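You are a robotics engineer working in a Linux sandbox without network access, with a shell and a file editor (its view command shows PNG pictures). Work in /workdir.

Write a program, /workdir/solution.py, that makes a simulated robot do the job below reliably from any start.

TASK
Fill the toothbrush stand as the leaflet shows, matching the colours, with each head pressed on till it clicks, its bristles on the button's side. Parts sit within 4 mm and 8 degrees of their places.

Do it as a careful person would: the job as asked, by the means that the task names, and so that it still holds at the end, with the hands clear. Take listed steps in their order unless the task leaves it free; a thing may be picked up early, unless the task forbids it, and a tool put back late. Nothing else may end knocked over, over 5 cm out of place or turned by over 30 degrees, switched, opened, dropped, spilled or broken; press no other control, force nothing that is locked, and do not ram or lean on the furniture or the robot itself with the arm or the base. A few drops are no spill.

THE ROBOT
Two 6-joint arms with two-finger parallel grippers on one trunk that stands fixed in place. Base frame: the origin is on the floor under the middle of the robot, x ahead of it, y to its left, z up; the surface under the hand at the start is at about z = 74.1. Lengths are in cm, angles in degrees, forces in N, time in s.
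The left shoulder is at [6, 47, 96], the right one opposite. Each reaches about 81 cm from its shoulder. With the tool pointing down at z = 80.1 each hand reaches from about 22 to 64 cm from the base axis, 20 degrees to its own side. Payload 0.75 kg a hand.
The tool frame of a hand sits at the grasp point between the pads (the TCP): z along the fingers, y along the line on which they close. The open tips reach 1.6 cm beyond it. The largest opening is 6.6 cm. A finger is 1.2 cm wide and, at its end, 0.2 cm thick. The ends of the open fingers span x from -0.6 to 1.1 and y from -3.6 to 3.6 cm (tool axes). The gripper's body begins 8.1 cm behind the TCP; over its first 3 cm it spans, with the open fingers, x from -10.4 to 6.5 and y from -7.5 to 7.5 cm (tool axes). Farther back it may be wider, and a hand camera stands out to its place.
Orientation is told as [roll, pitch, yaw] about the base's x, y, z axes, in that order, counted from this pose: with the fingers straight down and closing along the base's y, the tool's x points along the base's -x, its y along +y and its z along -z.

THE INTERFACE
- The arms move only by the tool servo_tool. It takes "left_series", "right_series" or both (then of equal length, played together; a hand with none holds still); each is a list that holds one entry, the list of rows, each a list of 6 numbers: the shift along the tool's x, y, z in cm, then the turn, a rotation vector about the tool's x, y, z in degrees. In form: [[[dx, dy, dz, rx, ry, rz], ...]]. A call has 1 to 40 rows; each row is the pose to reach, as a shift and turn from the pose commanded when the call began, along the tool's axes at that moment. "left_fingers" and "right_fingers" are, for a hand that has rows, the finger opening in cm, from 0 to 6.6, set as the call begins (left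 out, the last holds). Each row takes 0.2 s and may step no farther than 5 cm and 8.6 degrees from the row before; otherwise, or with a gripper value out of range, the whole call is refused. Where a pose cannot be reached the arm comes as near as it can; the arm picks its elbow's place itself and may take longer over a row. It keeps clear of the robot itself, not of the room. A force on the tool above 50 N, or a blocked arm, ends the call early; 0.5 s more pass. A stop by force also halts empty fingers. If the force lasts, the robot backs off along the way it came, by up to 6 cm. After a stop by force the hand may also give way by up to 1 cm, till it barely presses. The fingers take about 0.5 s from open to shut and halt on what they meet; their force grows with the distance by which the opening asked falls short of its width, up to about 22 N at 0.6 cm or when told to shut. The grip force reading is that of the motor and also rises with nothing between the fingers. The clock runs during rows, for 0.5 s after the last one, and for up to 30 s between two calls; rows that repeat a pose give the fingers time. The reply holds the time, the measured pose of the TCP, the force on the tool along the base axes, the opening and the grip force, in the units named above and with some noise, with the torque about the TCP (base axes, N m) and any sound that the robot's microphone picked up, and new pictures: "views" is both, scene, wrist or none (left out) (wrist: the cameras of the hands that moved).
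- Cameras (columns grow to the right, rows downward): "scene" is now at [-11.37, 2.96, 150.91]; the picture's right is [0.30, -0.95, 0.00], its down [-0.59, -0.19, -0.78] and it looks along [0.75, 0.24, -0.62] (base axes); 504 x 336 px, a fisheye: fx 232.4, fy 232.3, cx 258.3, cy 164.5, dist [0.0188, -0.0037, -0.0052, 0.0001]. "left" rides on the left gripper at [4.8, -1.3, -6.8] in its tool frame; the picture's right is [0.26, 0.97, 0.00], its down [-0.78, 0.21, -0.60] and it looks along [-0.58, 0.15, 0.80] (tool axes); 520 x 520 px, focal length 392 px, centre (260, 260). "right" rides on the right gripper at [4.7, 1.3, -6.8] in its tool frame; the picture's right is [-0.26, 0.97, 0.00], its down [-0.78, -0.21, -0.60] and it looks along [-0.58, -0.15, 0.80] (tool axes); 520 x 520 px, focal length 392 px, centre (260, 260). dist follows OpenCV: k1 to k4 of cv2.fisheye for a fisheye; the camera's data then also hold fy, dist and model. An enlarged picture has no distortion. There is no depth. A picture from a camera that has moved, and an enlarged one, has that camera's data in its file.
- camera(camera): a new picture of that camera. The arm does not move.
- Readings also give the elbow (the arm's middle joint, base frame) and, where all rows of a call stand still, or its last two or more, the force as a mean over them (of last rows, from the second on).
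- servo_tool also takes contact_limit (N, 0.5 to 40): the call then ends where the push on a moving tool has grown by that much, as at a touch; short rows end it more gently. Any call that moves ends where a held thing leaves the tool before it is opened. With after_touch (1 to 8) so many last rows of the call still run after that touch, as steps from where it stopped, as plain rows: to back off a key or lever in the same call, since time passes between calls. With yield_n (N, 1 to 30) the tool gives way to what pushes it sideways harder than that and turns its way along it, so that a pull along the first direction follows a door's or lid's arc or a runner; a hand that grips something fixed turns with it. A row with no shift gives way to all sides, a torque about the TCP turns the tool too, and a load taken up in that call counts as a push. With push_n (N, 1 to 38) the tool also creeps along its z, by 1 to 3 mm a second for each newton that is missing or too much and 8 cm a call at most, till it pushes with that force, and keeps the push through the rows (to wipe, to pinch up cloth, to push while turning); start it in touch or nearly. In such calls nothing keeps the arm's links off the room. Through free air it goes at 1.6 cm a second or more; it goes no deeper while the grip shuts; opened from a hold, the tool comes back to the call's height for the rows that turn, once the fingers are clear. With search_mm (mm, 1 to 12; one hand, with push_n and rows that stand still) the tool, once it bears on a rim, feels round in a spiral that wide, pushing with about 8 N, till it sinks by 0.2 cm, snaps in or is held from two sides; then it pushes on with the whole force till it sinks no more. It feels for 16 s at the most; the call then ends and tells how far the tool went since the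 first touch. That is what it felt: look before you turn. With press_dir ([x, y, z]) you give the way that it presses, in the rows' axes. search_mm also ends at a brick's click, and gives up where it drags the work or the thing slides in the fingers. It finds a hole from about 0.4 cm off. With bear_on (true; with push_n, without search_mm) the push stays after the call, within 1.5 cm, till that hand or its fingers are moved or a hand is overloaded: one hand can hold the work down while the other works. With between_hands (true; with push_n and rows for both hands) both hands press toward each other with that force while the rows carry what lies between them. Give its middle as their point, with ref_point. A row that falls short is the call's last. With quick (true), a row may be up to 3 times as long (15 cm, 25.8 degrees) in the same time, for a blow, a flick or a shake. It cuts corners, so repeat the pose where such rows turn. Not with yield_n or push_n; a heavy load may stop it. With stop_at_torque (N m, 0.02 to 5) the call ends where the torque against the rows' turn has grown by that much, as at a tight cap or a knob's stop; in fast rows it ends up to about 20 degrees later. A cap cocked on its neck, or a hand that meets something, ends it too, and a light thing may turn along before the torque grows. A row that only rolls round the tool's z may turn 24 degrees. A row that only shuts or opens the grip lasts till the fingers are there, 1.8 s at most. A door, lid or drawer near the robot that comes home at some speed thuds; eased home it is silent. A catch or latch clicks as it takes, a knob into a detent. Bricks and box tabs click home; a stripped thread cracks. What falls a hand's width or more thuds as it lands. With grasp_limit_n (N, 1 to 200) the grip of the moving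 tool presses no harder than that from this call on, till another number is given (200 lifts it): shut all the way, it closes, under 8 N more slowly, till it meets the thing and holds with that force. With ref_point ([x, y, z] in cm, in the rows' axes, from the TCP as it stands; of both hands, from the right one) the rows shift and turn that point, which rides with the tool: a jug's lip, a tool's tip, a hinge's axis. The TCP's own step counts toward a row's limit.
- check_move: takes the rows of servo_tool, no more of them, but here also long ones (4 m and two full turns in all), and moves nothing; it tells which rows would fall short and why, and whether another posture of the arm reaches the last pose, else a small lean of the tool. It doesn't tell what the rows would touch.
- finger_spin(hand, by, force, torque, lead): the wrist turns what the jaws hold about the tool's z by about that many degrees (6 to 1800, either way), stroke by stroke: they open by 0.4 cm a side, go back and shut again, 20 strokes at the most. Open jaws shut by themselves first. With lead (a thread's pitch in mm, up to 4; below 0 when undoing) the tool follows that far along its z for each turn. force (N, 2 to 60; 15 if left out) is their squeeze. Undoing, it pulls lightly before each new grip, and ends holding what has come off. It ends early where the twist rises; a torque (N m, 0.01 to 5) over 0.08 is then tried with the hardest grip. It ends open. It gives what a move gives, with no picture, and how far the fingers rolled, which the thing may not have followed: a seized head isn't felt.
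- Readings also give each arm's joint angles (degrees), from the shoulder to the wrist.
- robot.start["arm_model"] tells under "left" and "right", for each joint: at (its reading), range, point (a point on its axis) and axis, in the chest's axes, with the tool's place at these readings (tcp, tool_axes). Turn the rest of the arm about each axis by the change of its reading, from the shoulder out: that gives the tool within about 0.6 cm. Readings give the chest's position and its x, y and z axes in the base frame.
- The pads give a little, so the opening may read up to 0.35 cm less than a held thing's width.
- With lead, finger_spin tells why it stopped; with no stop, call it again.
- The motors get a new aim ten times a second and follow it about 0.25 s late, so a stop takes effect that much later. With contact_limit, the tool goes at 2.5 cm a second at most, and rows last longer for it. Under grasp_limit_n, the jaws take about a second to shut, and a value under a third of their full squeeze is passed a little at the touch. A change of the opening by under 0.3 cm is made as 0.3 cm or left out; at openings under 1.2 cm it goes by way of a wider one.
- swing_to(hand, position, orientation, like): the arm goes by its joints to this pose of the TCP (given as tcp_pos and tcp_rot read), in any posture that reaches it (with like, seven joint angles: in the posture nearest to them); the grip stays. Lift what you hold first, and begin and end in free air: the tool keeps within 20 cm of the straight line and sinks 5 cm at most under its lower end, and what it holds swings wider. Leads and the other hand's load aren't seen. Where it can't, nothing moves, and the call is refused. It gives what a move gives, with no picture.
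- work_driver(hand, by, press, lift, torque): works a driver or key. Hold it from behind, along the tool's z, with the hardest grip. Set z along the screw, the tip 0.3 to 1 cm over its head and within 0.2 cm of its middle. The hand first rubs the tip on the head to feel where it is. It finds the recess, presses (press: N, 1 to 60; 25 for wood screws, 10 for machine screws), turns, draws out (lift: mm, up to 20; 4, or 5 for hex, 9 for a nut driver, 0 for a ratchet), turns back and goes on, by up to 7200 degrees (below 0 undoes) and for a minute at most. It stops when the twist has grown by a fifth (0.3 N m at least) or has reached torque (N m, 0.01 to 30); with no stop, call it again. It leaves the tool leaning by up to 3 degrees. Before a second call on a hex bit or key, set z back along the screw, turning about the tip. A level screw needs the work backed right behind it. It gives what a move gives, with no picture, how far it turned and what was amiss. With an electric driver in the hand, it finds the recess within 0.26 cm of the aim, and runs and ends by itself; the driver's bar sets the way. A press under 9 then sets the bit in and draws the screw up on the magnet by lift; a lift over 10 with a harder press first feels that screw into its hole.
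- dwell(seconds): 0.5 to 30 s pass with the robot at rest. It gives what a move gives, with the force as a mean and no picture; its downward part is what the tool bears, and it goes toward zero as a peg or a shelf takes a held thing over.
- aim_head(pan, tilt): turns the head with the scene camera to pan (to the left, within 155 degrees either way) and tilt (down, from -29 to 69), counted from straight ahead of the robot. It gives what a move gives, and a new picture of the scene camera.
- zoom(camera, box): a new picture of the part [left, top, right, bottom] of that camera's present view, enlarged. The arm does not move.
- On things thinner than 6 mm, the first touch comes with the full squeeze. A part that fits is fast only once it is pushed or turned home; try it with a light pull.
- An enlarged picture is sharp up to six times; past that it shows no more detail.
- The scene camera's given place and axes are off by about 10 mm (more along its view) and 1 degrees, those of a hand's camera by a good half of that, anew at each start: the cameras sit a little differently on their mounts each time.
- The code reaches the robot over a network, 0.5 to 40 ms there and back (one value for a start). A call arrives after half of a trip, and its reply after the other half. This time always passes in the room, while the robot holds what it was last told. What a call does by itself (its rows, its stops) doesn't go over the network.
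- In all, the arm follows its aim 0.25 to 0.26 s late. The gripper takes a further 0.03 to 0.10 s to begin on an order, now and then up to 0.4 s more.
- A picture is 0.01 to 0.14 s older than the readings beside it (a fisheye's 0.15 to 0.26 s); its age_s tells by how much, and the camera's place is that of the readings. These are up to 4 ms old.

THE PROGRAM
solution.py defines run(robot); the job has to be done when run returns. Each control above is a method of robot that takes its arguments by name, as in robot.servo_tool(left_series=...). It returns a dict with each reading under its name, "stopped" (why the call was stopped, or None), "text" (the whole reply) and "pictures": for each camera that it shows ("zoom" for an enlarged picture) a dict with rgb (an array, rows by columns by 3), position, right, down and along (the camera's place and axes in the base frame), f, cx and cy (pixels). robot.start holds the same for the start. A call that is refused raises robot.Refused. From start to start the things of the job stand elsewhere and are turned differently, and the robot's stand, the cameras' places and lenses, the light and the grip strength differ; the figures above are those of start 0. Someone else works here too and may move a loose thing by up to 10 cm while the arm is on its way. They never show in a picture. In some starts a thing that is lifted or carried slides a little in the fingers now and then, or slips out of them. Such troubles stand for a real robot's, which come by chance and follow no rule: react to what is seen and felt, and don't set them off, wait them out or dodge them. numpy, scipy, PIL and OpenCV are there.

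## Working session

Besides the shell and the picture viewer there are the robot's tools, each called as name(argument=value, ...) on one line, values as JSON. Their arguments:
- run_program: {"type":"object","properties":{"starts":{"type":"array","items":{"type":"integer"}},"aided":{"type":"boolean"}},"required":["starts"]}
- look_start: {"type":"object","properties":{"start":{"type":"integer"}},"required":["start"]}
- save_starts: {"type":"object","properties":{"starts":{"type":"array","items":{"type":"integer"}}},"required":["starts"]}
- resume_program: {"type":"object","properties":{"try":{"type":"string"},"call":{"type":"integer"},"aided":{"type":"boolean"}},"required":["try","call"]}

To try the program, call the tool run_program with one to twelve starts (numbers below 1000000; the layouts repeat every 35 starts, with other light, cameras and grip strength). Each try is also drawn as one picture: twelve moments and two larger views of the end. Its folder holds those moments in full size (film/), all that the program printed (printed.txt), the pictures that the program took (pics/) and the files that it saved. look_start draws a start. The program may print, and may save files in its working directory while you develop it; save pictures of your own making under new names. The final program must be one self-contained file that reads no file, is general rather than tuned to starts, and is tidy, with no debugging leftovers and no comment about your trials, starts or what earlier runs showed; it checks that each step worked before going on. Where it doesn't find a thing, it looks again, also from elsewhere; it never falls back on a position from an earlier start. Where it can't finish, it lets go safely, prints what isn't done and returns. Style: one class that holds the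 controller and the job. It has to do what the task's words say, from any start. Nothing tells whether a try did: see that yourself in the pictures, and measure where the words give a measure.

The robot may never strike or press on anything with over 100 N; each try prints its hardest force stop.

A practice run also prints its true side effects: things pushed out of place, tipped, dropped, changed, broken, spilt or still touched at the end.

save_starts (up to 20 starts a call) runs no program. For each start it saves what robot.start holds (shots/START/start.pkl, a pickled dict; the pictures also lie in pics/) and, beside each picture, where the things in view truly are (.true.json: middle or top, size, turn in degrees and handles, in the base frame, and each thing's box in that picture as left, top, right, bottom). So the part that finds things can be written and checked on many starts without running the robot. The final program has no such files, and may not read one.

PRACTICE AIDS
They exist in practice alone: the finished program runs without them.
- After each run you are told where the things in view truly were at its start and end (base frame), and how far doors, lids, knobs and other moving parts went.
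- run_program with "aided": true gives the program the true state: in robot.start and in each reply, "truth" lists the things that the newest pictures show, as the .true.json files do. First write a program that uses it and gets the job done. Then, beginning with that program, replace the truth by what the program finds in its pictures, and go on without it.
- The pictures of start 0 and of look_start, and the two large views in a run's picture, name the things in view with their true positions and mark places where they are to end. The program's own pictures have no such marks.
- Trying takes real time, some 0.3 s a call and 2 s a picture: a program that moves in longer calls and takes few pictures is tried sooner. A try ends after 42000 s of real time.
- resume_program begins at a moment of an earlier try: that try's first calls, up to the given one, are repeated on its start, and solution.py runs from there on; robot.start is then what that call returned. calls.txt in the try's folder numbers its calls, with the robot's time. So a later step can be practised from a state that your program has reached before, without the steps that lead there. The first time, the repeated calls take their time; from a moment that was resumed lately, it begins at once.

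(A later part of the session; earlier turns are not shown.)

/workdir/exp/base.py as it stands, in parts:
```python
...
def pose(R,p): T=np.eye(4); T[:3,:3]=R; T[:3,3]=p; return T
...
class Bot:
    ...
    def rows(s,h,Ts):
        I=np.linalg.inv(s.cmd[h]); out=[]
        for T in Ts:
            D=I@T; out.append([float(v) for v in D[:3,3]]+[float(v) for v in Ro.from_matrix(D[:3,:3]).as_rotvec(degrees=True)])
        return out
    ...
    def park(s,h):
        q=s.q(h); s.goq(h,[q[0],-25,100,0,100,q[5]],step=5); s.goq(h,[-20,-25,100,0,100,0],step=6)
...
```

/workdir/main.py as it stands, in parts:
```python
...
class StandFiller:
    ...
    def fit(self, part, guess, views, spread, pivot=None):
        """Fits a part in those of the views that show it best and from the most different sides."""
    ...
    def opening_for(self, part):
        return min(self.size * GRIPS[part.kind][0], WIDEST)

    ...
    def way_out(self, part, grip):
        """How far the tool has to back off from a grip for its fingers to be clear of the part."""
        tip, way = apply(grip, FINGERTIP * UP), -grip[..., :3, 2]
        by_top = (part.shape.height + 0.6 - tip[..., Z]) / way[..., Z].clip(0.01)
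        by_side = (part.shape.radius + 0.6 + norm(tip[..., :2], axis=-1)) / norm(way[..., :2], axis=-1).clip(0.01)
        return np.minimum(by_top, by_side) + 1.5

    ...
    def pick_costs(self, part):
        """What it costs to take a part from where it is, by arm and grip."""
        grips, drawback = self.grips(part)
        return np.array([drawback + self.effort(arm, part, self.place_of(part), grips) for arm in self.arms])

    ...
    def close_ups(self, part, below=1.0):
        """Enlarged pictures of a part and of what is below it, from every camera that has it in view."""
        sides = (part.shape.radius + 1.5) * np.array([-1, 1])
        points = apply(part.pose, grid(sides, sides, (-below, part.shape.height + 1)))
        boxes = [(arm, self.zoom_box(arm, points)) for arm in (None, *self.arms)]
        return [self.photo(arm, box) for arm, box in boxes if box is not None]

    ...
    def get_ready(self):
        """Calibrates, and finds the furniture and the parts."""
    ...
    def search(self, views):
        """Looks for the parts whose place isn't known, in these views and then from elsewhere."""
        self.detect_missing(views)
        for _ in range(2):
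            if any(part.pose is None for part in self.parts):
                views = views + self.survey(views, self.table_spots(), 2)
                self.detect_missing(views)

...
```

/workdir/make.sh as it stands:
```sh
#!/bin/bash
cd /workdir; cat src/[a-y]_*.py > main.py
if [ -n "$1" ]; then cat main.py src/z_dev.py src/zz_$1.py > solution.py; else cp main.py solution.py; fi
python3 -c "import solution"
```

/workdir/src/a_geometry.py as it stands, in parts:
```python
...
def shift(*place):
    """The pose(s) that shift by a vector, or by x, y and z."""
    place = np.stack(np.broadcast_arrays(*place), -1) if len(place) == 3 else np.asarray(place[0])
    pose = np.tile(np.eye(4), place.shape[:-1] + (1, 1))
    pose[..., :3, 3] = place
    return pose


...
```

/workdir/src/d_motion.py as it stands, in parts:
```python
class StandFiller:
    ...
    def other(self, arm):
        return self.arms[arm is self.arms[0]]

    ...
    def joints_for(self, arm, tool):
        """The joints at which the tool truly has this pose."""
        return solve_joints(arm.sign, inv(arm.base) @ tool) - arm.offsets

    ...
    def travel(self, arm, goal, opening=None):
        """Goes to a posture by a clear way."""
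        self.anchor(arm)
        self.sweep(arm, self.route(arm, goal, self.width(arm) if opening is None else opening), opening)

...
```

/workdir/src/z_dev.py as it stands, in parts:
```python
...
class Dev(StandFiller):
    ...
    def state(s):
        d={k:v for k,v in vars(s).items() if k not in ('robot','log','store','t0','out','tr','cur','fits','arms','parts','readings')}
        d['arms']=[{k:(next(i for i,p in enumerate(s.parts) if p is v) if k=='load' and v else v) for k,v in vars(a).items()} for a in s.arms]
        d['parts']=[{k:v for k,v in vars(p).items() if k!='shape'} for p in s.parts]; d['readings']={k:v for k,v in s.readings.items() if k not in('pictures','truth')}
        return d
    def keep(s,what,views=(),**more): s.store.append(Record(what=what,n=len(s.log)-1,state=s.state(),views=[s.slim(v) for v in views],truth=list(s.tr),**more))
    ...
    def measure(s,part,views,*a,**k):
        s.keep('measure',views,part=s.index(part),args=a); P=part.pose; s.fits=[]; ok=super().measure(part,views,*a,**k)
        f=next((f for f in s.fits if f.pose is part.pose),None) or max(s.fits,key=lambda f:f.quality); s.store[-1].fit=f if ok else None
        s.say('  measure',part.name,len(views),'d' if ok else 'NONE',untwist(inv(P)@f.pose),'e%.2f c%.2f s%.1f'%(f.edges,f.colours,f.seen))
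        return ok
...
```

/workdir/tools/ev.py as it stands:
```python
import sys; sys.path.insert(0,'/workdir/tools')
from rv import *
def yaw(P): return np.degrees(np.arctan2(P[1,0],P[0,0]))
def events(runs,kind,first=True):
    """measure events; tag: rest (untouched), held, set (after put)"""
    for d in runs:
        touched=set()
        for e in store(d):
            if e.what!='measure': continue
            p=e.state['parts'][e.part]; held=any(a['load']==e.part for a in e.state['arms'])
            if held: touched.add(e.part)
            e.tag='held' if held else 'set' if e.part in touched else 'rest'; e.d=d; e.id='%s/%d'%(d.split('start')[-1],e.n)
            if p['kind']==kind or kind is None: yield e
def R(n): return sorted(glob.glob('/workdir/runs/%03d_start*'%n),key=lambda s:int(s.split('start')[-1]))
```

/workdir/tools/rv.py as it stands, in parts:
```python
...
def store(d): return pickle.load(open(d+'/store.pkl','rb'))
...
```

run_program(starts=[654])

```text
start 654: the program ran to its end; ended at 1897 s after 1228 calls; force stops 0; side effects: none; picture: runs/043_start654/film.png
truly, at the start (base frame, cm): blue toothbrush handle middle [46.0, -30.1, 82.5], turned -100.0 degrees; blue marker ring middle [43.3, 9.0, 75.4], turned 99.0 degrees; brush head cover middle [59.1, 5.8, 79.0], turned -47.0 degrees; pink toothbrush handle middle [52.7, 8.5, 82.5], turned -100.0 degrees; pink marker ring middle [36.4, -11.9, 75.4], turned -99.0 degrees; brush head cover middle [53.4, -33.2, 79.0], turned 78.0 degrees; green toothbrush handle middle [46.9, -24.8, 82.5], turned -100.0 degrees; green marker ring middle [47.8, 10.7, 75.4], turned 161.0 degrees; brush head cover middle [31.4, 19.3, 79.0], turned 119.0 degrees; yellow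 toothbrush handle middle [53.6, 13.8, 82.5], turned -100.0 degrees; yellow marker ring middle [37.6, 2.5, 75.4], turned 32.0 degrees; brush head cover middle [35.9, -31.6, 79.9], turned 78.0 degrees; mint toothpaste tube middle [54.9, 18.7, 81.5], turned 141.0 degrees; dental floss dispenser middle [25.1, -25.1, 76.0], turned 73.0 degrees; sand timer middle [72.4, 21.6, 78.2], turned 75.0 degrees; tooth mug middle [41.3, -42.4, 78.8], turned -5.0 degrees
truly, at the end (base frame, cm): blue toothbrush handle middle [45.1, 2.7, 83.0], turned -100.0 degrees; blue marker ring middle [45.1, 2.6, 88.2], turned -166.0 degrees; brush head cover middle [41.9, -16.7, 91.2], turned -114.0 degrees; pink toothbrush handle middle [44.1, -3.9, 83.0], turned -101.0 degrees; pink marker ring middle [44.1, -3.9, 88.2], turned -95.0 degrees; brush head cover middle [43.0, -10.3, 91.2], turned 130.0 degrees; green toothbrush handle middle [42.9, -10.2, 83.0], turned -100.0 degrees; green marker ring middle [42.9, -10.2, 88.2], turned -136.0 degrees; brush head cover middle [45.2, 2.7, 91.2], turned 62.0 degrees; yellow toothbrush handle middle [41.9, -16.7, 83.0], turned -100.0 degrees; yellow marker ring middle [41.8, -16.7, 88.2], turned 34.0 degrees; brush head cover middle [44.1, -3.8, 91.2], turned 110.0 degrees; mint toothpaste tube middle [51.1, 1.6, 82.0], turned -101.0 degrees; dental floss dispenser middle [49.9, -4.8, 77.9], turned -112.0 degrees; sand timer middle [48.9, -11.4, 79.6], turned 48.0 degrees; tooth mug middle [47.7, -17.7, 79.3], turned -89.0 degrees
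Trying again: the left arm stopped early (stopped in row 21 (left hand): the held thing left the tool; the commanded pose is now the measured one).
The stand is filled.
```

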